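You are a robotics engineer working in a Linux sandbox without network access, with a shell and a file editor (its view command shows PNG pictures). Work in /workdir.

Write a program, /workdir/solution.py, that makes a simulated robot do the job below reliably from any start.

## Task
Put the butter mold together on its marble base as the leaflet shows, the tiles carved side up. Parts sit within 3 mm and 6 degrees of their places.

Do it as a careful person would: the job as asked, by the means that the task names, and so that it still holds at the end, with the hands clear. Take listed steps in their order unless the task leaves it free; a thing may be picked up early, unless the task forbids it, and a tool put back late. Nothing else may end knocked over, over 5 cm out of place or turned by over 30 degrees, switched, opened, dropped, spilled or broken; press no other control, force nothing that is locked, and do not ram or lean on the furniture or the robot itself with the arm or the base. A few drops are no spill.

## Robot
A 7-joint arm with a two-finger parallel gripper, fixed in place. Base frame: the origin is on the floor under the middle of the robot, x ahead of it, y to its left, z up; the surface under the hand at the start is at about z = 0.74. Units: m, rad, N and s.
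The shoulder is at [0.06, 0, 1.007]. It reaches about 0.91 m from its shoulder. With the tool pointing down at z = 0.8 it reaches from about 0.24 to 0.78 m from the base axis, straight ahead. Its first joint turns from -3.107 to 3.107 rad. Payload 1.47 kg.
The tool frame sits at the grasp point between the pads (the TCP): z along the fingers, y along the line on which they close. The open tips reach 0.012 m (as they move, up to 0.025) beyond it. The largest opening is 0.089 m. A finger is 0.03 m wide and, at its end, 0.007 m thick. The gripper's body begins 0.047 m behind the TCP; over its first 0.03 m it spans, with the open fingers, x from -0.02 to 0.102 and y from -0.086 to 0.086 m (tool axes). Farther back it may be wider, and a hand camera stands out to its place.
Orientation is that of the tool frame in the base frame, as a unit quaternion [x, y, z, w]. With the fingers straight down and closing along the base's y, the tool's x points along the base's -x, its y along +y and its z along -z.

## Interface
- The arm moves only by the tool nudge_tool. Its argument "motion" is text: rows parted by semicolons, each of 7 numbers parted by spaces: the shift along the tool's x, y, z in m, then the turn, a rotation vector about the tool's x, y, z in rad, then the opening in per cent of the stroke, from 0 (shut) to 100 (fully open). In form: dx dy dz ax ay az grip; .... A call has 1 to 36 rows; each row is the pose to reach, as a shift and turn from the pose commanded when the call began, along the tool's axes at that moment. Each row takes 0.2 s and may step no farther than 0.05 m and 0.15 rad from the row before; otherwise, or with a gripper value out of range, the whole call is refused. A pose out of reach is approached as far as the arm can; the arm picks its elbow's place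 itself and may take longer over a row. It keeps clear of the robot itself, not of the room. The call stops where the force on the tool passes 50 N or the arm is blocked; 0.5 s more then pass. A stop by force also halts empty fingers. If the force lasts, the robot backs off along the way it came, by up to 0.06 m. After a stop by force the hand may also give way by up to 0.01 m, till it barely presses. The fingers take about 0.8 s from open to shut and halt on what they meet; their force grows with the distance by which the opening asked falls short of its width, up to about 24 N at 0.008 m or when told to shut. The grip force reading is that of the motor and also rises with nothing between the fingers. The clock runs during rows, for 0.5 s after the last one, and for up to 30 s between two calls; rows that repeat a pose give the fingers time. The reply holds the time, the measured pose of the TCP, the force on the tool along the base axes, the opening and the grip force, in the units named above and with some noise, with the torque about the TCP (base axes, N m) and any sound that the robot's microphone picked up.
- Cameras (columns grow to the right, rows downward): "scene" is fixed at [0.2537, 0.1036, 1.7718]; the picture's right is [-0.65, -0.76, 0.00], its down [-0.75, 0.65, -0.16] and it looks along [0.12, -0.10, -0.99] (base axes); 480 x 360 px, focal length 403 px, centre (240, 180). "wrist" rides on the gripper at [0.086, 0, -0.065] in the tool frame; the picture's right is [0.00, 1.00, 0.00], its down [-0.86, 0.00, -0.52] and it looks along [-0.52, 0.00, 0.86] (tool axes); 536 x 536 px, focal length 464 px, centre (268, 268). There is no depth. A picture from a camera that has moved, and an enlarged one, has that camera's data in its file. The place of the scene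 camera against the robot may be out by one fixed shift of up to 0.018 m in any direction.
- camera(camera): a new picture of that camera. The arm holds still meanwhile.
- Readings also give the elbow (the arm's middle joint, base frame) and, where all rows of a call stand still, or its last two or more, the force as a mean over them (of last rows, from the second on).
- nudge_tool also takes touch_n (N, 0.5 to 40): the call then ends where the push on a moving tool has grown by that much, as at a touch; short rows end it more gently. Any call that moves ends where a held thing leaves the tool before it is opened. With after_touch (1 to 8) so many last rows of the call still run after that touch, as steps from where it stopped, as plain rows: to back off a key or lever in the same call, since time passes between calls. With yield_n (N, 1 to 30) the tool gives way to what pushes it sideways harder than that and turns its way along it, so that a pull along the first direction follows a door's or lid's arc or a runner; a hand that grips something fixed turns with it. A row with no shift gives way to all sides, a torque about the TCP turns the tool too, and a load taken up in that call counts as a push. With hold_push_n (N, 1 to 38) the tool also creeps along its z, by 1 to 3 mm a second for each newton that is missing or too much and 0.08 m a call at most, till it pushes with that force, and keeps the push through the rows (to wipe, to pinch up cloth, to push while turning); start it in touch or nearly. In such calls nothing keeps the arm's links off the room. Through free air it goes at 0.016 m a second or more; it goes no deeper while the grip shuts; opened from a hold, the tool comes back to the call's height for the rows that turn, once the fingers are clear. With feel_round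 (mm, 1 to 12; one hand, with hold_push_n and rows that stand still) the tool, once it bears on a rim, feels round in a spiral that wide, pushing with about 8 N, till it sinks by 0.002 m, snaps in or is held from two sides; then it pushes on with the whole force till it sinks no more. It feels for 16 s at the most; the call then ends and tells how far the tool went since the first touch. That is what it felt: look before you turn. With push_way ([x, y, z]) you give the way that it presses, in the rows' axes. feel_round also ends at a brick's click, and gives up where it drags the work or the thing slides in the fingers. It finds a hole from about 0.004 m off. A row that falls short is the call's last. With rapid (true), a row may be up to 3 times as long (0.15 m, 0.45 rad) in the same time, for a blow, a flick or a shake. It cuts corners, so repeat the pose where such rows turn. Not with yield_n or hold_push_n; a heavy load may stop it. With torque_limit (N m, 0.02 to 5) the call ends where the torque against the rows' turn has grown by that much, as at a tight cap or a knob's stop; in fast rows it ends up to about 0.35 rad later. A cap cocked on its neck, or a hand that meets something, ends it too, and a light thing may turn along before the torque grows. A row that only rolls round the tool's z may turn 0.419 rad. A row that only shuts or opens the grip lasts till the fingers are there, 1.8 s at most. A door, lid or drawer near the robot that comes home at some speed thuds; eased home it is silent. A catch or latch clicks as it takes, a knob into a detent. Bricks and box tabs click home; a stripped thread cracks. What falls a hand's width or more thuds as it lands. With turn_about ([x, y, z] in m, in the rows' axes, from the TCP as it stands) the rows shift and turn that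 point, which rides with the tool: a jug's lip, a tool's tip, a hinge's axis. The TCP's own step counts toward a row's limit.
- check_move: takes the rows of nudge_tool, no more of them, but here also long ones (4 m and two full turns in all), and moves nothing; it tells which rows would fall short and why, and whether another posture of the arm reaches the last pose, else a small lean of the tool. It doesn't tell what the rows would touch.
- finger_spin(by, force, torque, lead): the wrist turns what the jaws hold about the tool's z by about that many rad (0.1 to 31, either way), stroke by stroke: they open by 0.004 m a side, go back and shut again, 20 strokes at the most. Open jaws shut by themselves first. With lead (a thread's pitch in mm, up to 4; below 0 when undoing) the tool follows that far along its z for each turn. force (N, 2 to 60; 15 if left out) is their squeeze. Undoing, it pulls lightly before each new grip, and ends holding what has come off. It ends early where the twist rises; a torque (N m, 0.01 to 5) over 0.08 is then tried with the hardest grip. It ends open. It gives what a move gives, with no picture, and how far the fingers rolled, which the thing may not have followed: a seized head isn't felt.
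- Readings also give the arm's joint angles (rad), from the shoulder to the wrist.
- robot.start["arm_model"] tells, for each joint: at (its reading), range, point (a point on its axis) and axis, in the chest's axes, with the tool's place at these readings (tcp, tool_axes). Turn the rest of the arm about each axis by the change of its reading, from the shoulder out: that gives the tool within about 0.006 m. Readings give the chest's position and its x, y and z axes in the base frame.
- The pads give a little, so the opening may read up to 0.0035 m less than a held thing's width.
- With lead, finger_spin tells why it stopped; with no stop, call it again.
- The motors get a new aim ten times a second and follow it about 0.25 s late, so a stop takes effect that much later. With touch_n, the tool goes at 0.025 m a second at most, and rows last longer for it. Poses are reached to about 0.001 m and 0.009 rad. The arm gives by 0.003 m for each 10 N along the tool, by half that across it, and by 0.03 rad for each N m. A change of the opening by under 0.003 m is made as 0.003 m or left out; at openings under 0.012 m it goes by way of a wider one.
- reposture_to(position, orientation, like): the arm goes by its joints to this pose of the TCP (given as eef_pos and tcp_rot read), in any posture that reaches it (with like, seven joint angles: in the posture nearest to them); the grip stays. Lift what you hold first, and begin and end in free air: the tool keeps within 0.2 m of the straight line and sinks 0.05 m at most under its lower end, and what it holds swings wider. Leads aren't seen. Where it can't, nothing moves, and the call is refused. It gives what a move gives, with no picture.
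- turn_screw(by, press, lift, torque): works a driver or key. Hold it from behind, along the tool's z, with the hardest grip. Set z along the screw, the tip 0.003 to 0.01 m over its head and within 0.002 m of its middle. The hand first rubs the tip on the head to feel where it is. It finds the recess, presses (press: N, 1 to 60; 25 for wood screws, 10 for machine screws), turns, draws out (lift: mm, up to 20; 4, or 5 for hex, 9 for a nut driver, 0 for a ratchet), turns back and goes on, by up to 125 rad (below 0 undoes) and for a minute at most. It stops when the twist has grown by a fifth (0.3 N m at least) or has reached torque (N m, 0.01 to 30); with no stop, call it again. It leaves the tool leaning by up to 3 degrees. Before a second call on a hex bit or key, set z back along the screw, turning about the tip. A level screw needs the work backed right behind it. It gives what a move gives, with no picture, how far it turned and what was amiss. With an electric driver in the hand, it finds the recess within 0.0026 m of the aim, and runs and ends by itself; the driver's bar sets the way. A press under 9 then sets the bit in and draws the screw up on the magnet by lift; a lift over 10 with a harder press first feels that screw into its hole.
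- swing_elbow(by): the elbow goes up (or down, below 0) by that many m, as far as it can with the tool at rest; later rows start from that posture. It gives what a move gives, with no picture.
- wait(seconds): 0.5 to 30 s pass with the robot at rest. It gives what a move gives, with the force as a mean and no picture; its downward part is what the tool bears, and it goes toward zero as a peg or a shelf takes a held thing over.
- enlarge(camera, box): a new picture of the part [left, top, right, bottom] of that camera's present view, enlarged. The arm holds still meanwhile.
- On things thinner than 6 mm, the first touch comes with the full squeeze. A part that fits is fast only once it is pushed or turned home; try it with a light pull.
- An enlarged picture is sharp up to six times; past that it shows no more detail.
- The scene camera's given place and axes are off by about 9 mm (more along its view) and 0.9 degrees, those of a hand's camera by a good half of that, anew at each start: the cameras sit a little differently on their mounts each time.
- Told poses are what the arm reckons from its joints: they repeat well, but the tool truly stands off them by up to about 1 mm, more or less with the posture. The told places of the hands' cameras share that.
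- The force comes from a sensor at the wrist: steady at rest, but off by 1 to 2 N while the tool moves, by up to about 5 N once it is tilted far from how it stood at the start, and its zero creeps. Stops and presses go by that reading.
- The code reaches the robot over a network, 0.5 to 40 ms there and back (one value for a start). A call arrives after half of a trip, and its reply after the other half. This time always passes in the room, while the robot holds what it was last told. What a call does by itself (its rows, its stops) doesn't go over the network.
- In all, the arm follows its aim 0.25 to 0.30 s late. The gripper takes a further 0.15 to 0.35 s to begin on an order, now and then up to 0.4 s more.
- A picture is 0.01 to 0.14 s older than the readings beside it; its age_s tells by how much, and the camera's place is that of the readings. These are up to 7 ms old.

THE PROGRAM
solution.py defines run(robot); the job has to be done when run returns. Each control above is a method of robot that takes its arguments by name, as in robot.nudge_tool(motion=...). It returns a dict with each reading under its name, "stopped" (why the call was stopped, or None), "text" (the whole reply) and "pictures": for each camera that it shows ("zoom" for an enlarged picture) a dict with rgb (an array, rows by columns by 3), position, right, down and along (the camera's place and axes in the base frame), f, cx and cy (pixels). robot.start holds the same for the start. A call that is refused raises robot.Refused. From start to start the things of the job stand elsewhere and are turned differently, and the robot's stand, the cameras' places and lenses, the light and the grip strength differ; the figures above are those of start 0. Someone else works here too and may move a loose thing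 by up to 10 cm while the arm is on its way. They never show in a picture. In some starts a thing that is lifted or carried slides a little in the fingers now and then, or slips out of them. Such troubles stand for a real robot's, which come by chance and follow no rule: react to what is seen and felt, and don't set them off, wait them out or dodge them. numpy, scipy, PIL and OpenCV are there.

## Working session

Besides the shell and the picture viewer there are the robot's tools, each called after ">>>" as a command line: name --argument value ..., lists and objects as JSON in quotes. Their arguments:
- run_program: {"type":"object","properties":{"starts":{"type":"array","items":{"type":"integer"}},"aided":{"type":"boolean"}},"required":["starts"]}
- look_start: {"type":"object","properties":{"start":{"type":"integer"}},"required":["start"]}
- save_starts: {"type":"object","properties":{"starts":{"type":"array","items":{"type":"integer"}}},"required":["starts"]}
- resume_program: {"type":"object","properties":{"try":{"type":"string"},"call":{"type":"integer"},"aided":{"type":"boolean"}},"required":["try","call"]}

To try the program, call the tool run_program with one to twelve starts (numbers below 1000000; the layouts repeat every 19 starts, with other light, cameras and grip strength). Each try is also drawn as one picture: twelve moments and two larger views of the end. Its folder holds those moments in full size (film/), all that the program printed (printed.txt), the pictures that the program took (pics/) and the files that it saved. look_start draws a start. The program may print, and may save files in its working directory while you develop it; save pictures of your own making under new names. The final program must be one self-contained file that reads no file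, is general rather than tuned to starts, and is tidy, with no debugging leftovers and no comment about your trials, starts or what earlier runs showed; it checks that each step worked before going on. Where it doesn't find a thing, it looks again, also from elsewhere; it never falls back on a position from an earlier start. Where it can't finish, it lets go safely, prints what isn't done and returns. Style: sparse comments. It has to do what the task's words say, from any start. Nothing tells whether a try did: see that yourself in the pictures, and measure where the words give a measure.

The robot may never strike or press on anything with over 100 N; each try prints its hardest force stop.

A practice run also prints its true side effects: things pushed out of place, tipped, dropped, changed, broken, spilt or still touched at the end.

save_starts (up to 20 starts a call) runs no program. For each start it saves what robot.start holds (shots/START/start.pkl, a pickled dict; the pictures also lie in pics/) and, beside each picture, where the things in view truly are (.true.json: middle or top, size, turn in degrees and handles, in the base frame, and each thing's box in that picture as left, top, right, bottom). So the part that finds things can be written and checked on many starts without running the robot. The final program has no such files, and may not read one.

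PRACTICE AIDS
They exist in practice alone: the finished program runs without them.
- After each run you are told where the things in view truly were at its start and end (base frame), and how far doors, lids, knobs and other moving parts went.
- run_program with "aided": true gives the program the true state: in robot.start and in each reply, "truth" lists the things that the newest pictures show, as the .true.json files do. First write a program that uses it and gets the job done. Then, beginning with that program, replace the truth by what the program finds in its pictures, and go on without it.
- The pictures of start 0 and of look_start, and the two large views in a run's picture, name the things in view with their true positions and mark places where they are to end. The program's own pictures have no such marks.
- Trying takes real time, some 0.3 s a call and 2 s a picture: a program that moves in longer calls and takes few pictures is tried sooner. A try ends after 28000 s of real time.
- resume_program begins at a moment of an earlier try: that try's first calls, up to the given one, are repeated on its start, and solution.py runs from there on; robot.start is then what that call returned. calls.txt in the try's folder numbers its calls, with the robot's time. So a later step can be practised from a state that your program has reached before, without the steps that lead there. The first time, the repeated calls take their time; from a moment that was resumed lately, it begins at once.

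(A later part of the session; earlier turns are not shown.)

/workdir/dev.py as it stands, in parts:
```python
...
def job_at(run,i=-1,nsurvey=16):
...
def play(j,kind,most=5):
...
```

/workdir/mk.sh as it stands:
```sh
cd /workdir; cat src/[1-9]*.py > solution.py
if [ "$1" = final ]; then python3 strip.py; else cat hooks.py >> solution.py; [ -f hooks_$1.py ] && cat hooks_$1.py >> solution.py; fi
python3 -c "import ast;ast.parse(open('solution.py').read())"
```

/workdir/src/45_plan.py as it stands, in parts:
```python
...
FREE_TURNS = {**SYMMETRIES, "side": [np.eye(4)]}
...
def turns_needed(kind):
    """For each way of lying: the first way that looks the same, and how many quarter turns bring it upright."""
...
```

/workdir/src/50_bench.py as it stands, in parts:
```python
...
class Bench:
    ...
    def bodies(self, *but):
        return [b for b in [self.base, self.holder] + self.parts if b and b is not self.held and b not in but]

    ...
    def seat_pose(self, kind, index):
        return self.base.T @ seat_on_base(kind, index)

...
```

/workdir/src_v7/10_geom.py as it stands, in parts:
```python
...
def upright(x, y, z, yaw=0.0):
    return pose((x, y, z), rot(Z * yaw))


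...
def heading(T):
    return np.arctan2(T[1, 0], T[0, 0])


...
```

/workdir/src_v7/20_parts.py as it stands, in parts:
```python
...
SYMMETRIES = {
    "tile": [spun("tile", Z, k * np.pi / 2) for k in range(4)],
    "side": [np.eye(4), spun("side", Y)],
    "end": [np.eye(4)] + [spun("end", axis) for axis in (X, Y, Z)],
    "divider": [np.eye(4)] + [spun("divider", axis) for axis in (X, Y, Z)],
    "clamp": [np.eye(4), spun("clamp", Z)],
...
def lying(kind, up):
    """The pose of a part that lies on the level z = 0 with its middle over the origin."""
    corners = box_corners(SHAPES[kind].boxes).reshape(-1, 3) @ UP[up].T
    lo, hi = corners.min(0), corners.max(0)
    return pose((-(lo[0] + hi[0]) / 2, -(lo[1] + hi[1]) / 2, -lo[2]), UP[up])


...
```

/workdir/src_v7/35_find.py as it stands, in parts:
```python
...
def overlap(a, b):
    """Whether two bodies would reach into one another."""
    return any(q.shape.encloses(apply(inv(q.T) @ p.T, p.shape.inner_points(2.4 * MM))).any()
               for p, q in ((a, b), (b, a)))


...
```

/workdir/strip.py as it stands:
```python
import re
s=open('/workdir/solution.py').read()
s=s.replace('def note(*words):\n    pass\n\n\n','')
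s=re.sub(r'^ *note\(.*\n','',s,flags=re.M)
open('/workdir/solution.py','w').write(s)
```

```bash
cd /workdir && cat > /tmp/cmp.py <<'EOF'
import sys
exec(open('/workdir/dev.py').read())
import itertools
run=sys.argv[1]
j,vs=job_at(run,16)
sides=[p for p in j.parts if p.kind=='side']
# seat tiles
for i,p in enumerate([p for p in j.parts if p.kind=='tile']):
    p.seat=i; p.T=j.seat_pose('tile',i)
orig=[p.T.copy() for p in sides]
for mode in ('old','new'):
    FREE_TURNS['side']=SYMMETRIES['side'] if mode=='old' else [np.eye(4)]
    turns_needed.cache_clear()
    for sgn,up in itertools.product((0,1),('+y','-y')):
        for p,T in zip(sides,orig): p.T=T.copy(); p.seat=None
        p=sides[sgn]
        p.T=upright(*p.T[:2,3],j.table,heading(p.T))@lying('side',up)
        if any(overlap(p,b) for b in j.bodies(p)): print(mode,sgn,up,'overlap'); continue
        t=time.time()
        print(run,mode,sgn,up,play(j,'side',7),round(time.time()-t,1),flush=True)
print(turns_needed('side'))
EOF
for r in 030_start132 030_start133 030_start134 030_start151; do python3 /tmp/cmp.py $r > /tmp/cmp_$r.txt 2>&1 & done; wait; cat /tmp/cmp_030*.txt; nproc
```

```text
030_start132 old 0 +y [0.0 w13/16 -0>-0 S][6.9 w48/16 -15>75 +x][3.6 w13/16 -30>60 +z][0.0 w13/16 -0>-0 S] 18.3
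030_start132 old 0 -y [0.0 w13/16 -0>-0 S][6.9 w48/16 -15>75 +x][3.6 w13/16 -30>60 +z][0.0 w13/16 -0>-0 S] 17.1
030_start132 old 1 +y [0.1 w13/16 0>-0 S][7.0 w48/16 -15>75 +x][3.7 w13/16 -30>60 +z][0.0 w13/16 -0>-0 S] 18.0
030_start132 old 1 -y [0.1 w13/16 0>-0 S][7.0 w48/16 -15>75 +x][3.7 w13/16 -30>60 +z][0.0 w13/16 -0>-0 S] 18.2
030_start132 new 0 +y [0.0 w13/16 -0>-0 S][7.2 w48/16 -15>75 -x][3.9 w13/16 -15>75 +z][0.0 w13/16 -0>-0 S] 13.1
030_start132 new 0 -y [0.0 w13/16 -0>-0 S][6.9 w48/16 -15>75 -x][3.6 w13/16 -30>60 +z][0.0 w13/16 -0>-0 S] 13.4
030_start132 new 1 +y [0.1 w13/16 0>-0 S][7.2 w48/16 -15>75 -x][3.9 w13/16 -15>75 +z][0.0 w13/16 -0>-0 S] 12.9
030_start132 new 1 -y [0.1 w13/16 0>-0 S][7.2 w48/16 -15>75 +x][3.9 w13/16 -15>75 +z][0.0 w13/16 -0>-0 S] 12.7
{'+z': ('+z', 0), '-z': ('-z', 2), '+y': ('+y', 2), '-y': ('-y', 2), '+x': ('+x', 1), '-x': ('-x', 1)}
030_start133 old 0 +y [0.0 w13/16 0>0 S][6.3 w48/16 -15>75 +x][2.8 w13/16 -30>60 +z][0.0 w13/16 -0>-0 S] 31.4
030_start133 old 0 -y [0.0 w13/16 0>0 S][6.3 w48/16 -15>75 +x][2.8 w13/16 -30>60 +z][0.0 w13/16 -0>-0 S] 30.6
030_start133 old 1 +y [0.0 w13/16 0>-0 S][6.2 w48/16 -15>75 +x][2.8 w13/16 -30>60 +z][0.0 w13/16 -0>-0 S] 23.7
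030_start133 old 1 -y [0.0 w13/16 0>-0 S][6.2 w48/16 -15>75 +x][2.8 w13/16 -30>60 +z][0.0 w13/16 -0>-0 S] 21.8
030_start133 new 0 +y [0.0 w13/16 0>0 S][6.3 w48/16 -15>75 +x][2.8 w13/16 -30>60 +z][0.0 w13/16 -0>-0 S] 19.8
030_start133 new 0 -y [0.0 w13/16 0>0 S][8.4 w48/16 -15>75 +x][4.9 w48/16 0>0 +x][2.8 w13/16 -30>60 +z][0.0 w13/16 -0>-0 S] 20.1
030_start133 new 1 +y [0.0 w13/16 0>-0 S][6.2 w48/16 -15>75 +x][2.8 w13/16 -30>60 +z][0.0 w13/16 -0>-0 S] 8.2
030_start133 new 1 -y [0.0 w13/16 0>-0 S][6.2 w48/16 -15>75 -x][2.8 w13/16 -30>60 +z][0.0 w13/16 -0>-0 S] 7.9
{'+z': ('+z', 0), '-z': ('-z', 2), '+y': ('+y', 2), '-y': ('-y', 2), '+x': ('+x', 1), '-x': ('-x', 1)}
030_start134 old 0 +y [0.0 w13/16 0>-0 S][5.9 w48/16 -15>75 +x][2.6 w13/16 -30>60 +z][0.0 w13/16 -0>-0 S] 19.2
030_start134 old 0 -y [0.0 w13/16 0>-0 S][5.9 w48/16 -15>75 +x][2.6 w13/16 -30>60 +z][0.0 w13/16 -0>-0 S] 18.4
030_start134 old 1 +y [0.0 w13/16 0>-0 S][6.0 w48/16 -30>60 +x][2.6 w13/16 -30>60 +z][0.0 w13/16 -0>-0 S] 17.7
030_start134 old 1 -y [0.0 w13/16 0>-0 S][6.0 w48/16 -30>60 +x][2.6 w13/16 -30>60 +z][0.0 w13/16 -0>-0 S] 17.5
030_start134 new 0 +y [0.0 w13/16 0>-0 S][5.9 w48/16 -15>75 +x][2.6 w13/16 -30>60 +z][0.0 w13/16 -0>-0 S] 13.3
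030_start134 new 0 -y [0.0 w13/16 0>-0 S][5.9 w48/16 -15>75 -x][2.6 w13/16 -30>60 +z][0.0 w13/16 -0>-0 S] 13.3
030_start134 new 1 +y [0.0 w13/16 0>-0 S][6.0 w48/16 -30>60 -x][2.6 w13/16 -30>60 +z][0.0 w13/16 -0>-0 S] 14.6
030_start134 new 1 -y [0.0 w13/16 0>-0 S][6.0 w48/16 -30>60 -x][2.6 w13/16 -30>60 +z][0.0 w13/16 -0>-0 S] 10.5
{'+z': ('+z', 0), '-z': ('-z', 2), '+y': ('+y', 2), '-y': ('-y', 2), '+x': ('+x', 1), '-x': ('-x', 1)}
030_start151 old 0 +y [0.0 w13/16 -0>-0 S][6.9 w48/16 -15>75 +x][3.6 w13/16 -30>60 +z][0.0 w13/16 -0>-0 S] 18.0
030_start151 old 0 -y [0.0 w13/16 -0>-0 S][6.9 w48/16 -15>75 +x][3.6 w13/16 -30>60 +z][0.0 w13/16 -0>-0 S] 16.6
030_start151 old 1 +y [0.1 w13/16 -0>-0 S][6.9 w48/16 -15>75 +x][3.7 w13/16 -30>60 +z][0.0 w13/16 -0>-0 S] 17.9
030_start151 old 1 -y [0.1 w13/16 -0>-0 S][6.9 w48/16 -15>75 +x][3.7 w13/16 -30>60 +z][0.0 w13/16 -0>-0 S] 17.9
030_start151 new 0 +y [0.0 w13/16 -0>-0 S][7.2 w48/16 -15>75 -x][3.9 w13/16 -15>75 +z][0.0 w13/16 -0>-0 S] 12.5
030_start151 new 0 -y [0.0 w13/16 -0>-0 S][6.9 w48/16 -15>75 -x][3.6 w13/16 -30>60 +z][0.0 w13/16 -0>-0 S] 12.8
030_start151 new 1 +y [0.1 w13/16 -0>-0 S][7.2 w48/16 -15>75 -x][3.9 w13/16 -15>75 +z][0.0 w13/16 -0>-0 S] 12.7
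030_start151 new 1 -y [0.1 w13/16 -0>-0 S][7.2 w48/16 -15>75 +x][3.9 w13/16 -15>75 +z][0.0 w13/16 -0>-0 S] 12.8
{'+z': ('+z', 0), '-z': ('-z', 2), '+y': ('+y', 2), '-y': ('-y', 2), '+x': ('+x', 1), '-x': ('-x', 1)}
2
```

```bash
cd /workdir && awk 'length>120 && !/note\(/ {print FILENAME": "FNR": "length}' src/[1-9]*.py; cat hooks_drop.py; cat hooks.py; cat sm.py; sed -n 48,172p src/50_bench.py
```

```text
_move = Bench.move
_D = {"rng": None, "n": {}, "last": None}
def _dropping(self, path, **options):
    if _D["rng"] is None:
        _D["rng"] = np.random.default_rng(int(abs(self.base.T[0, 3] if self.base else 0) * 1e7) + int(abs(self.robot.start["eef_pos"][0]) * 1e5) + int(np.asarray(self.robot.start["pictures"]["wrist"]["rgb"]).sum()))
    rng = _D["rng"]
    if self.held and not options and len(path) > 8 and _D["last"] is not self.grasp:
        _D["last"] = self.grasp
        kind = self.held.kind
        if sum(_D["n"].values()) < DROPS and not _D["n"].get(kind) and rng.random() < ODDS[kind]:
            _D["n"][kind] = 1
            k = int(rng.integers(2, 9) if rng.random() < 0.7 else rng.integers(4, len(path)))
            self.arm.send(path[:k])
            self.arm.opening = self.held_width + 0.012
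            self.arm.send((path[k:] + path[-1:] * 3)[:3])
            self.arm.grip(0)
            note("  DROPPED", k, len(path))
            raise Slipped
    return _move(self, path, **options)
Bench.move = _dropping
DROPS, ODDS = 4, {"tile": 0.2, "side": 0.25, "end": 0.5, "divider": 0.6, "clamp": 0.5, "presser": 0.6}


import pickle as _pk, time as _time
np.set_printoptions(precision=1, suppress=True, linewidth=200)
_LOG = []
_LF = open("log.pkl", "wb")
_T = {"cam": 0.0, "move": 0.0, "n": 0}
_NOTES = open("notes.txt", "w")
def note(*words):
    print("[%d]" % (len(_LOG) - 1), *words, file=_NOTES, flush=True)
def _look(self):
    t0 = _time.time()
    p = self.robot.camera(camera="wrist")["pictures"]["wrist"]
    _T["cam"] += _time.time() - t0
    view = View(p, self.lens, self.arm.width)
    self.lens.learn_mount(inv(self.arm.measured()) @ view.told)
    _LOG.append(0)
    _pk.dump((dict(err=self.lens.error, mount=self.lens.mount, bodies=[(b.kind, b.T.copy(), b.seat) for b in self.bodies()], held=self.held and (self.held.kind, self.hold.copy())), p, {k: v for k, v in self.arm.reading.items() if k not in ("pictures", "text")}), _LF)
    _LF.flush()
    view.n = len(_LOG) - 1
    return view
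Bench.look = _look
_send = Arm.send
def _timed(self, *a, **k):
    t0 = _time.time()
    r = _send(self, *a, **k)
    _T["move"] += _time.time() - t0
    _T["n"] += 1
    _T["sim"] = self.reading["time"]
    return r
Arm.send = _timed
_run = run
def run(robot):
    t0 = _time.time()
    _pk.dump(dict(robot.start), open("start.pkl", "wb"))
    try:
        _run(robot)
    finally:
        note("wall", round(_time.time() - t0), {k: round(v) for k, v in _T.items()}, "MB", __import__("resource").getrusage(0).ru_maxrss // 1024)
import sys,re,glob,os
for d in sorted(glob.glob('runs/%s_start*'%sys.argv[1]),key=os.path.getmtime):
    if len(sys.argv)>2 and d.split('start')[1] not in sys.argv[2:]: continue
    L=open(d+'/notes.txt').read().splitlines() if os.path.exists(d+'/notes.txt') else []
    out=[];felt=[];cur='';n=0;started=False;mins={}
    for l in L:
        t=re.sub(r'\s+',' ',l); w=t.split(' ')
        if len(w)<2: continue
        k=w[1]; num=lambda x:[float(v) for v in re.findall(r'-?\d+\.\d*|-?\d+',x)]
        if k in('tile','side','end','divider','clamp','presser'):
            cur=k;n+=1;started=True
            if 'seat None' in t or not re.search(r'lean -?[0-9] > -?[0-9] ',t): out.append(t)
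        elif k=='felt': felt.append(cur[:3])
        elif k in('steer','down','lens'): pass
        elif k=='SLIPPED' or k=='hunt' and w[3]=='0' or k=='set' and w[3]=='True' and abs(num(t)[3])<2.5: pass
        elif k=='elbow': mins['elbow']=mins.get('elbow',0)+1
        elif k=='found':
            if started or float(w[-1])<0.55: out.append(t)
        elif k=='seen':
            q=float(w[-1]); mins['seen']=min(mins.get('seen',1),q)
            if q<0.68 or max(map(abs,num(t)[1:4]))>3: out.append(cur+t)
        elif k=='pinch':
            q=float(w[-2]); mins['pinch']=min(mins.get('pinch',1),q)
            if q<0.45 or abs(num(t)[2])>2: out.append(cur+t)
        elif k=='seated':
            q=float(w[2]); mins['seat']=min(mins.get('seat',1),q)
            if w[4]!='1' and (q<0.75 or 'OFF' in t or float(w[-1])>q+0.1): out.append(cur+t)
            mins['multi']=mins.get('multi',0)+(w[4]!='1')
        elif k=='mold':
            q=float(w[-2]); mins['mold']=min(mins.get('mold',1),q)
            if q<0.5: out.append(cur+t)
        elif k=='hold':
            if float(w[-2])<0.45 or max(map(abs,num(t)[3:6]))>3 or abs(num(t)[7])>60: out.append(cur+t)
        elif k=='wall': mins['wall']=w[2]+' MB'+w[-1]
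        else: out.append(cur+t[:170])
    pr=open(d+'/printed.txt').read().strip()
    print('==',d[5:],'takes',n,'felt',','.join(felt),' '.join('%s %s'%kv for kv in mins.items()),pr[-400:])
    for o in out[:int(os.environ.get('N',14))]: print('   ',o)
        return len(STEPS[kind][0]) - sum(p.kind == kind for p in self.parts)

    # ---- moving

    def move(self, path, **options):
        stop = self.arm.send(path, **options)
        note("  stopped:", stop[:200], self.arm.force, self.arm.width * 1000) if stop and "as was asked" not in stop and "feel_round" not in options else None
        if self.held and self.arm.width < max(self.held_width - 0.005, 0.0015):
            raise Slipped
        return stop

    def line(self, T, step, **options):
        return self.move(self.arm.between(self.arm.aim, T, step), **options)

    def envelope(self, T):
        """Corner points of the hand and of what it holds."""
        points = box_corners(hand_shape(max(self.arm.opening, self.arm.width)).boxes).reshape(-1, 3)
        if self.held:
            points = np.r_[points, Body(self.held.kind, self.hold).corners.reshape(-1, 3)]
        return apply(T, points)

    def lifted(self, T):
        """The pose raised clear of all that stands on the table, and drawn in if it is out of reach."""
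        top = max([b.corners[..., 2].max() for b in self.bodies()] + [self.table + self.headroom])
        T = shifted(T, Z * max(top + 0.022 - self.envelope(T)[:, 2].min(), 0))
        for _ in range(12):
            q = self.arm.joints(T)
            if q is not None and q[3] > 0.35 or radius_of(T[:3, 3]) < 0.5:
                break
            T = shifted(T, -0.01 * rot(Z * bearing(T[:3, 3]))[:, 0])
        return T

    def rise(self, height=0.0):
        """The way straight up, by that much at least, until the hand and its load are clear."""
        start = self.arm.aim
        clear = self.lifted(shifted(start, Z * height))
        if clear[2, 3] - start[2, 3] < MM:
            return []
        above = shifted(start, Z * min(clear[2, 3] - start[2, 3], 0.04))
        return self.arm.between(start, above, 0.015) + self.arm.between(above, clear, 0.025)

    def brink(self, T):
        """By how much the held part, with the tool at this pose, is too near the table's open edge."""
        normal, offset = self.planner.floor.front
        return max(Body(self.held.kind, T @ self.hold).centre @ normal - offset + EDGE_ROOM, 0)

    def leave_edge(self):
        """Brings the held part in from the table's edge, over whatever is in its way, so that it cannot fall off."""
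        start, inward, shape = self.arm.aim, -self.planner.floor.front[0], self.held.shape
        load = apply(self.hold, np.r_[shape.inner_points(0), box_corners(shape.boxes).reshape(-1, 3)])
        points = apply(start, np.r_[hand_points(round(self.held_width, 3), 0), load])
        relief, path, height = Relief(self.bodies(), self.table, start[:3, 3], 12), [start], 0.0
        for way in np.arange(0, self.brink(start), 0.01):
            height = max([height] + [0.014 - relief.clearance(points + s * inward).min() for s in (way, way + 0.01)])
            T = shifted(start, height * Z + way * inward)
            if not self.can_stand(T):
                break
            path += self.arm.between(path[-1], T, 0.015)
        note("  inland", round(self.brink(start) * 1000), (path[-1] - start)[:3, 3] * 1000) if len(path) > 1 else None
        self.move(path[1:])

    def off_walls(self, T, margin):
        for normal, offset in self.planner.floor.walls if self.planner else ():
            T = shifted(T, -normal * max((self.envelope(T) @ normal).max() - offset + margin, 0))
        return T

    def in_the_open(self, roll):
        """A pose high over the middle of the workplace, far from the walls."""
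        return hand(polar(self.middle, 0.4, self.table + 0.33), self.middle - roll)

    def raise_elbow(self):
        """Brings the arm back into its usual posture; a large change swings the hand wide and is made in the open."""
        now, back = np.array(self.arm.reading["joint angles"]), self.arm.aim
        usual = self.arm.joints(back)
        if usual is None:
            return
        if np.abs(now - usual).max() > 1.3:
            roomy = self.in_the_open(np.clip(usual[6], -2.5, 2.5))
            note("  WIDE", now, usual)
        elif abs(now[2]) > 0.5 and usual[3] < 2.5:
            roomy = self.off_walls(shifted(back, 0.04 * Z), 0.08)
        else:
            return
        if self.arm.strain(roomy) == 0:
            self.line(roomy, 0.03)
            with suppress(self.robot.Refused):
                self.arm.reposture(self.arm.joints(roomy))
            note("  elbow", now, np.array(self.arm.reading["joint angles"]), self.arm.reading["stopped"] or "")
            self.move(self.arm.between(self.arm.aim, back, 0.03) + [back])

    def travel(self, T):
        """Rises, swings over and ends at or above the pose; returns what stopped the hand, if anything."""
        path = self.rise() or [self.arm.aim]
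        A, B = path[-1], self.lifted(T)
        low, options = min(self.envelope(P)[:, 2].min() for P in (A, B)), []
        for dip, straighten in product((0, 0.05, 0.1, 0.18), (False, True)):
            swing = [self.off_walls(shifted(P, Z * max(low - self.envelope(P)[:, 2].min(), 0)), 0.012)
                     for P in self.arm.sweep(A, B, dip, straighten)]
            overhang = max(self.planner.overhang(self.envelope(P)) for P in swing) if self.planner else 0
            strain = min(max(map(self.arm.strain, swing[::2])), 0.5)
            brink = max(map(self.brink, swing)) - max(map(self.brink, (A, B))) if self.held and dip else 0
            options.append((overhang + 0.04 * strain + 0.03 * dip + 0.05 * brink + 0.001 * straighten, overhang, swing))
            if options[-1][0] < 0.004:
                break
        _, overhang, swing = min(options, key=first)
        for P in swing:
            path += self.arm.between(path[-1], P, 0.046)
        note("  risky travel", round(_, 3), round(overhang, 3)) if _ > 0.01 else None
        stop = self.move(path + path[-1:], **({"touch_n": 12} if overhang > 0.01 else {}))
        if not stop:
            self.raise_elbow()
            if np.linalg.norm((B - path[-1])[:3, 3]) > MM:
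                stop = self.line(B, 0.005, touch_n=5)
        self.arm.resume()
        return stop

    # ---- looking

    def look(self):
        view = View(self.robot.camera(camera="wrist")["pictures"]["wrist"], self.lens, self.arm.width)
        self.lens.learn_mount(inv(self.arm.measured()) @ view.told)
        return view

    def facing(self, target, yaw, lean, distance):
        """The tool pose from which the camera looks at a point, past what the hand holds."""
```

```bash
cd /workdir && cp hooks_drop.py hooks_side.py && sed -i 's/^DROPS, ODDS = .*/DROPS, ODDS = 1, {"tile": 0, "side": 0.7, "end": 0, "divider": 0, "clamp": 0, "presser": 0}/; s/k = int(rng.integers(2, 9) if.*/k = int(rng.integers(4, 9))/' hooks_side.py && sh mk.sh side && tail -22 solution.py && rm -rf src_v8 && cp -r src src_v8
```

```text
_move = Bench.move
_D = {"rng": None, "n": {}, "last": None}
def _dropping(self, path, **options):
    if _D["rng"] is None:
        _D["rng"] = np.random.default_rng(int(abs(self.base.T[0, 3] if self.base else 0) * 1e7) + int(abs(self.robot.start["eef_pos"][0]) * 1e5) + int(np.asarray(self.robot.start["pictures"]["wrist"]["rgb"]).sum()))
    rng = _D["rng"]
    if self.held and not options and len(path) > 8 and _D["last"] is not self.grasp:
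        _D["last"] = self.grasp
        kind = self.held.kind
        if sum(_D["n"].values()) < DROPS and not _D["n"].get(kind) and rng.random() < ODDS[kind]:
            _D["n"][kind] = 1
            k = int(rng.integers(4, 9))
            self.arm.send(path[:k])
            self.arm.opening = self.held_width + 0.012
            self.arm.send((path[k:] + path[-1:] * 3)[:3])
            self.arm.grip(0)
            note("  DROPPED", k, len(path))
            raise Slipped
    return _move(self, path, **options)
Bench.move = _dropping
DROPS, ODDS = 1, {"tile": 0, "side": 0.7, "end": 0, "divider": 0, "clamp": 0, "presser": 0}
```

>>> run_program --starts '[132,133,134,135,139]'

```text
start 132: the program ran to its end; ended at 1183 s after 509 calls; force stops 0; side effects: none; picture: runs/031_start132/film.png
truly, at the start (base frame, m): marble mold base middle [0.311, 0.38, 0.758], turned -46.0 degrees; carved tile middle [0.377, 0.575, 0.748], turned -136.0 degrees; carved tile middle [0.351, 0.649, 0.748], turned -71.0 degrees; carved tile middle [0.435, 0.455, 0.748], turned 67.0 degrees; grooved side middle [0.168, 0.712, 0.764], turned 123.0 degrees; grooved side middle [0.117, 0.576, 0.764], turned -37.0 degrees; end board middle [0.567, 0.388, 0.769], turned -32.0 degrees; end board middle [0.601, 0.368, 0.769], turned -32.0 degrees; thin divider middle [0.635, 0.347, 0.769], turned -32.0 degrees; thin divider middle [0.669, 0.326, 0.769], turned -32.0 degrees; pinned clamp middle [0.51, 0.264, 0.755], turned 144.0 degrees; pinned clamp middle [0.444, 0.215, 0.755], turned -84.0 degrees; triple presser middle [0.581, 0.149, 0.769], turned -166.0 degrees
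truly, at the end (base frame, m): marble mold base middle [0.311, 0.38, 0.758], turned -46.0 degrees; grooved side middle [0.331, 0.399, 0.786], turned -46.0 degrees; grooved side middle [0.291, 0.361, 0.786], turned 134.0 degrees; end board middle [0.361, 0.328, 0.786], turned -46.0 degrees; end board middle [0.261, 0.433, 0.786], turned 134.0 degrees; thin divider middle [0.295, 0.397, 0.786], turned -46.0 degrees; thin divider middle [0.327, 0.364, 0.786], turned -46.0 degrees; pinned clamp middle [0.249, 0.445, 0.807], turned 134.0 degrees; pinned clamp middle [0.372, 0.316, 0.807], turned -46.0 degrees; triple presser middle [0.31, 0.38, 0.804], turned -46.0 degrees; leaflet middle [0.622, 0.641, 0.873], turned -49.0 degrees; slotted holder middle [0.653, 0.336, 0.748], turned -32.0 degrees
truly, parts that move: red mailer right inner wall turns from 90 (shut) to 0 (open) degrees: 0 at the start, 0 to 0 on the way, 0 at the end; red mailer right back ear turns from 90 (shut) to 0 (open) degrees: 0 at the start, 0 to 0 on the way, 0 at the end; red mailer right wall top turns from 90 (shut) to 0 (open) degrees: 0 at the start, 0 to 0 on the way, 0 at the end

start 133: the program ran to its end; ended at 632 s after 288 calls; force stops 0; side effects: none; picture: runs/031_start133/film.png
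truly, at the start (base frame, m): marble mold base middle [0.471, 0.005, 0.758], turned -94.0 degrees; carved tile middle [0.552, -0.173, 0.748], turned 75.0 degrees; carved tile middle [0.481, 0.208, 0.748], turned 116.0 degrees; carved tile middle [0.63, -0.015, 0.748], turned 13.0 degrees; grooved side middle [0.368, 0.326, 0.764], turned -80.0 degrees; grooved side middle [0.304, 0.261, 0.764], turned 84.0 degrees; end board middle [0.448, -0.19, 0.769], turned -112.0 degrees; end board middle [0.434, -0.227, 0.769], turned -112.0 degrees; thin divider middle [0.419, -0.264, 0.769], turned -112.0 degrees; thin divider middle [0.404, -0.301, 0.769], turned -112.0 degrees; pinned clamp middle [0.359, -0.06, 0.755], turned -175.0 degrees; pinned clamp middle [0.631, -0.238, 0.755], turned -146.0 degrees; triple presser middle [0.305, 0.037, 0.769], turned 95.0 degrees; slotted holder middle [0.412, -0.283, 0.748], turned -112.0 degrees; leaflet middle [0.776, 0.037, 0.873], turned -92.0 degrees
truly, at the end (base frame, m): marble mold base middle [0.471, 0.005, 0.758], turned -94.0 degrees; grooved side middle [0.499, 0.003, 0.786], turned -93.0 degrees; grooved side middle [0.444, 0.006, 0.786], turned 87.0 degrees; end board middle [0.467, -0.068, 0.786], turned -94.0 degrees; end board middle [0.476, 0.077, 0.786], turned -93.0 degrees; thin divider middle [0.47, -0.019, 0.786], turned -94.0 degrees; thin divider middle [0.473, 0.028, 0.786], turned -94.0 degrees; pinned clamp middle [0.476, 0.093, 0.807], turned 86.0 degrees; pinned clamp middle [0.466, -0.084, 0.807], turned -94.0 degrees; triple presser middle [0.471, 0.004, 0.804], turned 87.0 degrees; leaflet middle [0.776, 0.037, 0.873], turned -92.0 degrees; slotted holder middle [0.412, -0.282, 0.748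], turned -112.0 degrees
truly, parts that move: red mailer right inner wall turns from 90 (shut) to 0 (open) degrees: 0 at the start, 0 to 0 on the way, 0 at the end; red mailer right wall top turns from 90 (shut) to 0 (open) degrees: 0 at the start, 0 to 0 on the way, 0 at the end

start 134: the program ran to its end; ended at 590 s after 286 calls; force stops 0; side effects: none; picture: runs/031_start134/film.png
truly, at the start (base frame, m): marble mold base middle [0.327, 0.444, 0.758], turned -55.0 degrees; carved tile middle [0.186, 0.396, 0.748], turned -129.0 degrees; carved tile middle [0.169, 0.634, 0.748], turned 51.0 degrees; carved tile middle [0.261, 0.681, 0.748], turned 175.0 degrees; grooved side middle [0.446, 0.536, 0.764], turned -54.0 degrees; grooved side middle [0.046, 0.674, 0.764], turned 63.0 degrees; end board middle [0.49, 0.346, 0.769], turned -41.0 degrees; end board middle [0.52, 0.32, 0.769], turned -41.0 degrees; thin divider middle [0.551, 0.293, 0.769], turned -41.0 degrees; thin divider middle [0.581, 0.267, 0.769], turned -41.0 degrees; pinned clamp middle [0.69, 0.339, 0.755], turned 40.0 degrees; pinned clamp middle [0.265, 0.313, 0.755], turned -170.0 degrees; triple presser middle [0.553, 0.087, 0.769], turned -101.0 degrees; slotted holder middle [0.566, 0.28, 0.748], turned -41.0 degrees
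truly, at the end (base frame, m): marble mold base middle [0.327, 0.444, 0.758], turned -55.0 degrees; grooved side middle [0.35, 0.46, 0.786], turned -55.0 degrees; grooved side middle [0.305, 0.428, 0.786], turned 125.0 degrees; end board middle [0.286, 0.503, 0.786], turned -55.0 degrees; end board middle [0.369, 0.385, 0.786], turned -55.0 degrees; thin divider middle [0.314, 0.463, 0.786], turned -55.0 degrees; thin divider middle [0.341, 0.425, 0.786], turned -55.0 degrees; pinned clamp middle [0.379, 0.371, 0.807], turned -55.0 degrees; pinned clamp middle [0.276, 0.516, 0.807], turned 125.0 degrees; triple presser middle [0.327, 0.444, 0.804], turned -55.0 degrees; leaflet middle [0.694, 0.561, 0.873], turned -43.0 degrees; slotted holder middle [0.566, 0.28, 0.748], turned -41.0 degrees
truly, parts that move: red mailer right inner wall turns from 90 (shut) to 0 (open) degrees: 0 at the start, 0 to 0 on the way, 0 at the end; red mailer right lid wing turns from 90 (shut) to 0 (open) degrees: 0 at the start, 0 to 0 on the way, 0 at the end; red mailer right wall top turns from 90 (shut) to 0 (open) degrees: 0 at the start, 0 to 0 on the way, 0 at the end

start 135: the program ran to its end; ended at 590 s after 277 calls; force stops 0; side effects: none; picture: runs/031_start135/film.png
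truly, at the start (base frame, m): marble mold base middle [0.354, 0.524, 0.758], turned -139.0 degrees; carved tile middle [0.56, 0.407, 0.748], turned -129.0 degrees; carved tile middle [0.128, 0.467, 0.748], turned -35.0 degrees; carved tile middle [0.202, 0.56, 0.748], turned 161.0 degrees; grooved side middle [0.249, 0.342, 0.764], turned 117.0 degrees; grooved side middle [0.159, 0.732, 0.764], turned -87.0 degrees; end board middle [0.493, 0.32, 0.769], turned -38.0 degrees; end board middle [0.525, 0.296, 0.769], turned -38.0 degrees; thin divider middle [0.556, 0.271, 0.769], turned -38.0 degrees; thin divider middle [0.588, 0.247, 0.769], turned -38.0 degrees; pinned clamp middle [0.709, 0.301, 0.755], turned 74.0 degrees; pinned clamp middle [0.638, 0.132, 0.755], turned 69.0 degrees; triple presser middle [0.518, 0.116, 0.769], turned -18.0 degrees
truly, at the end (base frame, m): marble mold base middle [0.354, 0.524, 0.758], turned -139.0 degrees; grooved side middle [0.336, 0.545, 0.786], turned 41.0 degrees; grooved side middle [0.373, 0.504, 0.786], turned -139.0 degrees; end board middle [0.299, 0.477, 0.786], turned 41.0 degrees; end board middle [0.409, 0.572, 0.786], turned 41.0 degrees; thin divider middle [0.336, 0.509, 0.786], turned 41.0 degrees; thin divider middle [0.372, 0.54, 0.786], turned 41.0 degrees; pinned clamp middle [0.421, 0.583, 0.807], turned 42.0 degrees; pinned clamp middle [0.287, 0.466, 0.807], turned 41.0 degrees; triple presser middle [0.354, 0.524, 0.804], turned 41.0 degrees; leaflet middle [0.513, 0.713, 0.873], turned -46.0 degrees
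truly, parts that move: red mailer right inner wall turns from 90 (shut) to 0 (open) degrees: 0 at the start, 0 to 0 on the way, 0 at the end; red mailer right wall top turns from 90 (shut) to 0 (open) degrees: 0 at the start, 0 to 0 on the way, 0 at the end

start 139: the program ran to its end; ended at 600 s after 295 calls; force stops 0; side effects: none; picture: runs/031_start139/film.png
truly, at the start (base frame, m): marble mold base middle [0.432, -0.059, 0.758], turned -64.0 degrees; carved tile middle [0.625, 0.048, 0.748], turned 8.0 degrees; carved tile middle [0.537, 0.275, 0.748], turned 70.0 degrees; carved tile middle [0.559, 0.192, 0.748], turned -89.0 degrees; grooved side middle [0.41, 0.145, 0.764], turned -176.0 degrees; grooved side middle [0.375, 0.29, 0.764], turned 93.0 degrees; end board middle [0.538, -0.271, 0.769], turned -92.0 degrees; end board middle [0.537, -0.311, 0.769], turned -92.0 degrees; thin divider middle [0.535, -0.351, 0.769], turned -92.0 degrees; thin divider middle [0.534, -0.391, 0.769], turned -92.0 degrees; pinned clamp middle [0.348, -0.291, 0.755], turned 164.0 degrees; pinned clamp middle [0.59, -0.146, 0.755], turned 75.0 degrees; triple presser middle [0.36, -0.424, 0.769], turned 163.0 degrees
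truly, at the end (base frame, m): marble mold base middle [0.432, -0.059, 0.758], turned -64.0 degrees; grooved side middle [0.457, -0.047, 0.786], turned -64.0 degrees; grooved side middle [0.407, -0.071, 0.786], turned 116.0 degrees; end board middle [0.464, -0.124, 0.786], turned -64.0 degrees; end board middle [0.4, 0.006, 0.786], turned -64.0 degrees; thin divider middle [0.443, -0.08, 0.786], turned -64.0 degrees; thin divider middle [0.422, -0.038, 0.786], turned -64.0 degrees; pinned clamp middle [0.394, 0.021, 0.807], turned 116.0 degrees; pinned clamp middle [0.471, -0.139, 0.807], turned 116.0 degrees; triple presser middle [0.433, -0.059, 0.804], turned 116.0 degrees; leaflet middle [0.793, -0.017, 0.873], turned -84.0 degrees; slotted holder middle [0.535, -0.371, 0.748], turned -92.0 degrees
```

```bash
cd /workdir && N=24 python3 sm.py 031
```

```text
== 031_start135 takes 16 felt end elbow 3 seen 0.88 pinch 0.57 seat 0.8 multi 1 wall 757 MB316 
    tile[22] inland 60 [42.4 42.5 13.4]
    side[35] inland 63 [42.4 42.5 51.4]
    side[35] DROPPED 7 9
    [39] found side [273.2 371.8 747.1] up [ 0. -1. -0.] 0.9
    [39] side [160. 732.9 763.5] seat 1 cost 0.5 lean 15 > 15 +z +z w13 t 211.7
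    [45] side [273.2 371.8 747.1] seat None cost 7.2 lean -30 > 60 -y -x w48 t 267.3
    side[46] approach stopped [ 2.9 -1.1 0. ] [ 1.1 -1.3 4. ]
    [46] side [272.6 371.3 746.5] seat None cost 7.1 lean -15 > 75 -y -x w48 t 281.8
    side[48] inland 27 [14.1 14.2 36.4]
    [49] side [164.8 564.1 839.2] seat None cost 3.7 lean -30 > 60 -x +z w13 t 311.0
    presser[94] inland 35 [21.2 21.2 13. ]
== 031_start134 takes 15 felt til,til,end,cla,cla elbow 7 seen -1.26 pinch 0.62 seat 0.79 multi 1 mold 0.81 wall 758 MB318 
    [8] WIDE [ 3. -1. -1.5 1.7 -0.8 1.5 -1.5] [ 1. 0.2 0. 1.8 0.2 1.3 -2.2]
    tile[16] wrong width 0.0
    tile[17] seen [ 2. -5.1 -0. 0.1 -0. -1.3] -1.26
    [21] found tile [236.3 614. 747.5] up [-0. -0. 1.] 1.0
    tile[29] inland 71 [49.2 49.8 35.8]
    side[41] DROPPED 7 10
    [45] found side [369. 479.2 785.6] up [0. 0. 1.] 1.0
    clamp[79] inland 73 [49.2 49.8 83.4]
    presser[92] inland 34 [21.1 21.4 30.2]
== 031_start139 takes 15 felt til,til,end,div,div elbow 5 seen 0.88 pinch 0.68 seat 0.73 multi 3 mold 0.59 wall 781 MB316 
    side[32] DROPPED 7 15
    [36] found side [442.8 103.3 746. ] up [-0. 1. -0.] 0.99
    side[38] inland 7 [-0. -0. 12.4]
    [42] side [442.8 103.3 746. ] seat None cost 8.9 lean -15 > 75 +y -x w48 t 260.7
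    [45] side [572.7 11.7 838.8] seat None cost 5.2 lean -15 > 75 -x +z w13 t 291.1
    clamp[85] inland 35 [30. 0.1 13.8]
    presser[93] inland 23 [20. 0. 13.3]
== 031_start133 takes 15 felt til,til,til elbow 7 seen 0.59 pinch 0.66 seat 0.73 multi 1 wall 791 MB361 
    tile[22] stopped: stopped in row 5: the held thing left the tool; the commanded pose is now the measured one [-0.1 0.3 -0.4] 25.2
    [26] found tile [480.5 208.4 748. ] up [-0. -0. 1.] 0.99
    tile[36] SLID
    side[40] inland 76 [70. 0.3 62. ]
    side[40] DROPPED 5 11
    [44] found side [314.3 284.9 764.3] up [0. 0. 1.] 0.86
    side[46] inland 65 [60. 0.2 62.6]
    side[52] inland 12 [10. 0. 12.9]
    clamp[77] seen [ 0.2 -0.1 -0.4 0.1 -0.1 1.2] 0.59
    [81] found clamp [358.7 -60.1 755. ] up [-0. 0. 1.] 0.93
    clamp[82] seen [-0.3 0. -0.7 0.3 -1.1 -1.6] 0.62
    clamp[83] inland 22 [20. 0.1 36.5]
    presser[97] inland 76 [70. 0.3 35.8]
== 031_start132 takes 27 felt sid,end,div elbow 12 seen -0.85 pinch 0.12 seat 0.84 multi 0 wall 1394 MB423 
    [-1] WIDE [ 2. 1.5 -2.3 1.9 1.1 2.3 -1. ] [ 0.9 -0.3 0. 2. 0. 1.4 -0. ]
    [8] WIDE [-0.4 -0.2 1.4 2.1 -0. 1.2 2.1] [ 1. -0. 0. 2.1 -0.2 1.2 2.2]
    side[34] inland 42 [28.2 28.4 13.2]
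    side[40] DROPPED 6 29
    [44] found side [229.2 693.5 745.9] up [0. 1. 0.] 0.99
    [44] side [229.2 693.5 745.9] seat None cost 7.1 lean -30 > 60 +y -x w48 t 231.8
    side[45] approach stopped [ 0.6 -0.6 0.8] [1.1 0.5 9.1]
    [45] side [228.4 693.8 745.8] seat None cost 7.2 lean -30 > 60 +y -x w48 t 261.9
    side[46] seen [ 1.3 -0. 8.5 0. -81.7 -0.2] -0.85
    [50] found side [179.4 771.9 746.1] up [0. 1. 0.] 0.98
    [50] side [179.4 771.9 746.1] seat None cost 7.1 lean -30 > 60 +y -x w48 t 280.6
    [53] side [181.1 551.8 839. ] seat None cost 3.6 lean -30 > 60 -x +z w13 t 344.4
    side[55] inland 12 [ 7. 7.1 13.6]
    side[58] stopped: stopped in row 5: the held thing left the tool; the commanded pose is now the measured one [ 0.2 -0.1 0.3] 0.0
    [62] found side [191.1 592.4 764.2] up [0. 0. 1.] 0.99
    end[69] stopped: stopped in row 12: the held thing left the tool; the commanded pose is now the measured one [ 0. -0.1 0. ] 0.0
    [73] found end [435.8 402.3 744.5] up [-0. 1. 0.] 1.0
    [79] end [435.8 402.3 744.5] seat None cost 3.8 lean -15 > 75 +y +z w49 t 545.0
    end[84] inland 25 [14.1 14.2 13. ]
    clamp[100] approach stopped [0.3 0.5 0. ] [ 1. 1.6 -1.6]
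    clamp[101] seen [-4.5 0.2 0.1 0.5 0.7 7.3] 0.7
    clamp[102] pinch 12.1 [ 3.3 -0.2 0.4 -0.1 3. 0.5] 0.85 88
    clamp[103] hold 0.22 0.07 wide [ 0.2 -0.1 -3.5 -0.3 21.9 -0.1] 0.85 0.86
    clamp[103] SLID
```

```bash
cd /workdir && sh mk.sh final && python3 lint.py; awk 'length>120' solution.py; grep -n "note\b" solution.py; wc solution.py; grep -n "#" solution.py; grep -n "open(\|pickle\|truth" solution.py; md5sum solution.py
```

```text
unused __lt__
attrs set()
undefined k top
undefined axis top
undefined i top
 2005 12452 99040 solution.py
16:# ---------------------------------------------------------------- geometry
187:# ---------------------------------------------------------------- the kit (mm; origin under the middle)
288:# The leaflet's steps: each kind's seats (x, y, z over the slab, turn) and how far a part slides in.
304:# Ways in which a part can lie, by the body axis that points up.
369:# ---------------------------------------------------------------- pictures and edge fitting
613:# ---------------------------------------------------------------- finding things
842:        # For each pixel: 0 is no wood, 1 is out of sight, 2 is wood.
946:# ---------------------------------------------------------------- arm
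1107:# ---------------------------------------------------------------- planning grasps
1111:# A side looks the same upside down, but is kept the way up that it came.
1329:# ---------------------------------------------------------------- keeping track of the bench
1372:    # ---- moving
1481:    # ---- looking
1611:                    # A board is almost square; one that stands is taken to stand on its proper edge.
1662:    # ---- fitting
1698:            # The compartments look alike, so a fit may be out by one of them.
1735:# ---------------------------------------------------------------- the job
1742:    # ---- picking
1818:            # Only the fingers can tell a board's width from its height.
1833:    # ---- placing
1434:    def in_the_open(self, roll):
1445:            roomy = self.in_the_open(np.clip(usual[6], -2.5, 2.5))
1542:        self.line(self.in_the_open(bearing(self.arm.aim[:3, 3]) - hand_yaw(self.arm.aim)), 0.04)
1543:        self.travel(self.in_the_open(0))
0b2c1bcdfbc5ecf0d588fc6367be2751  solution.py
```

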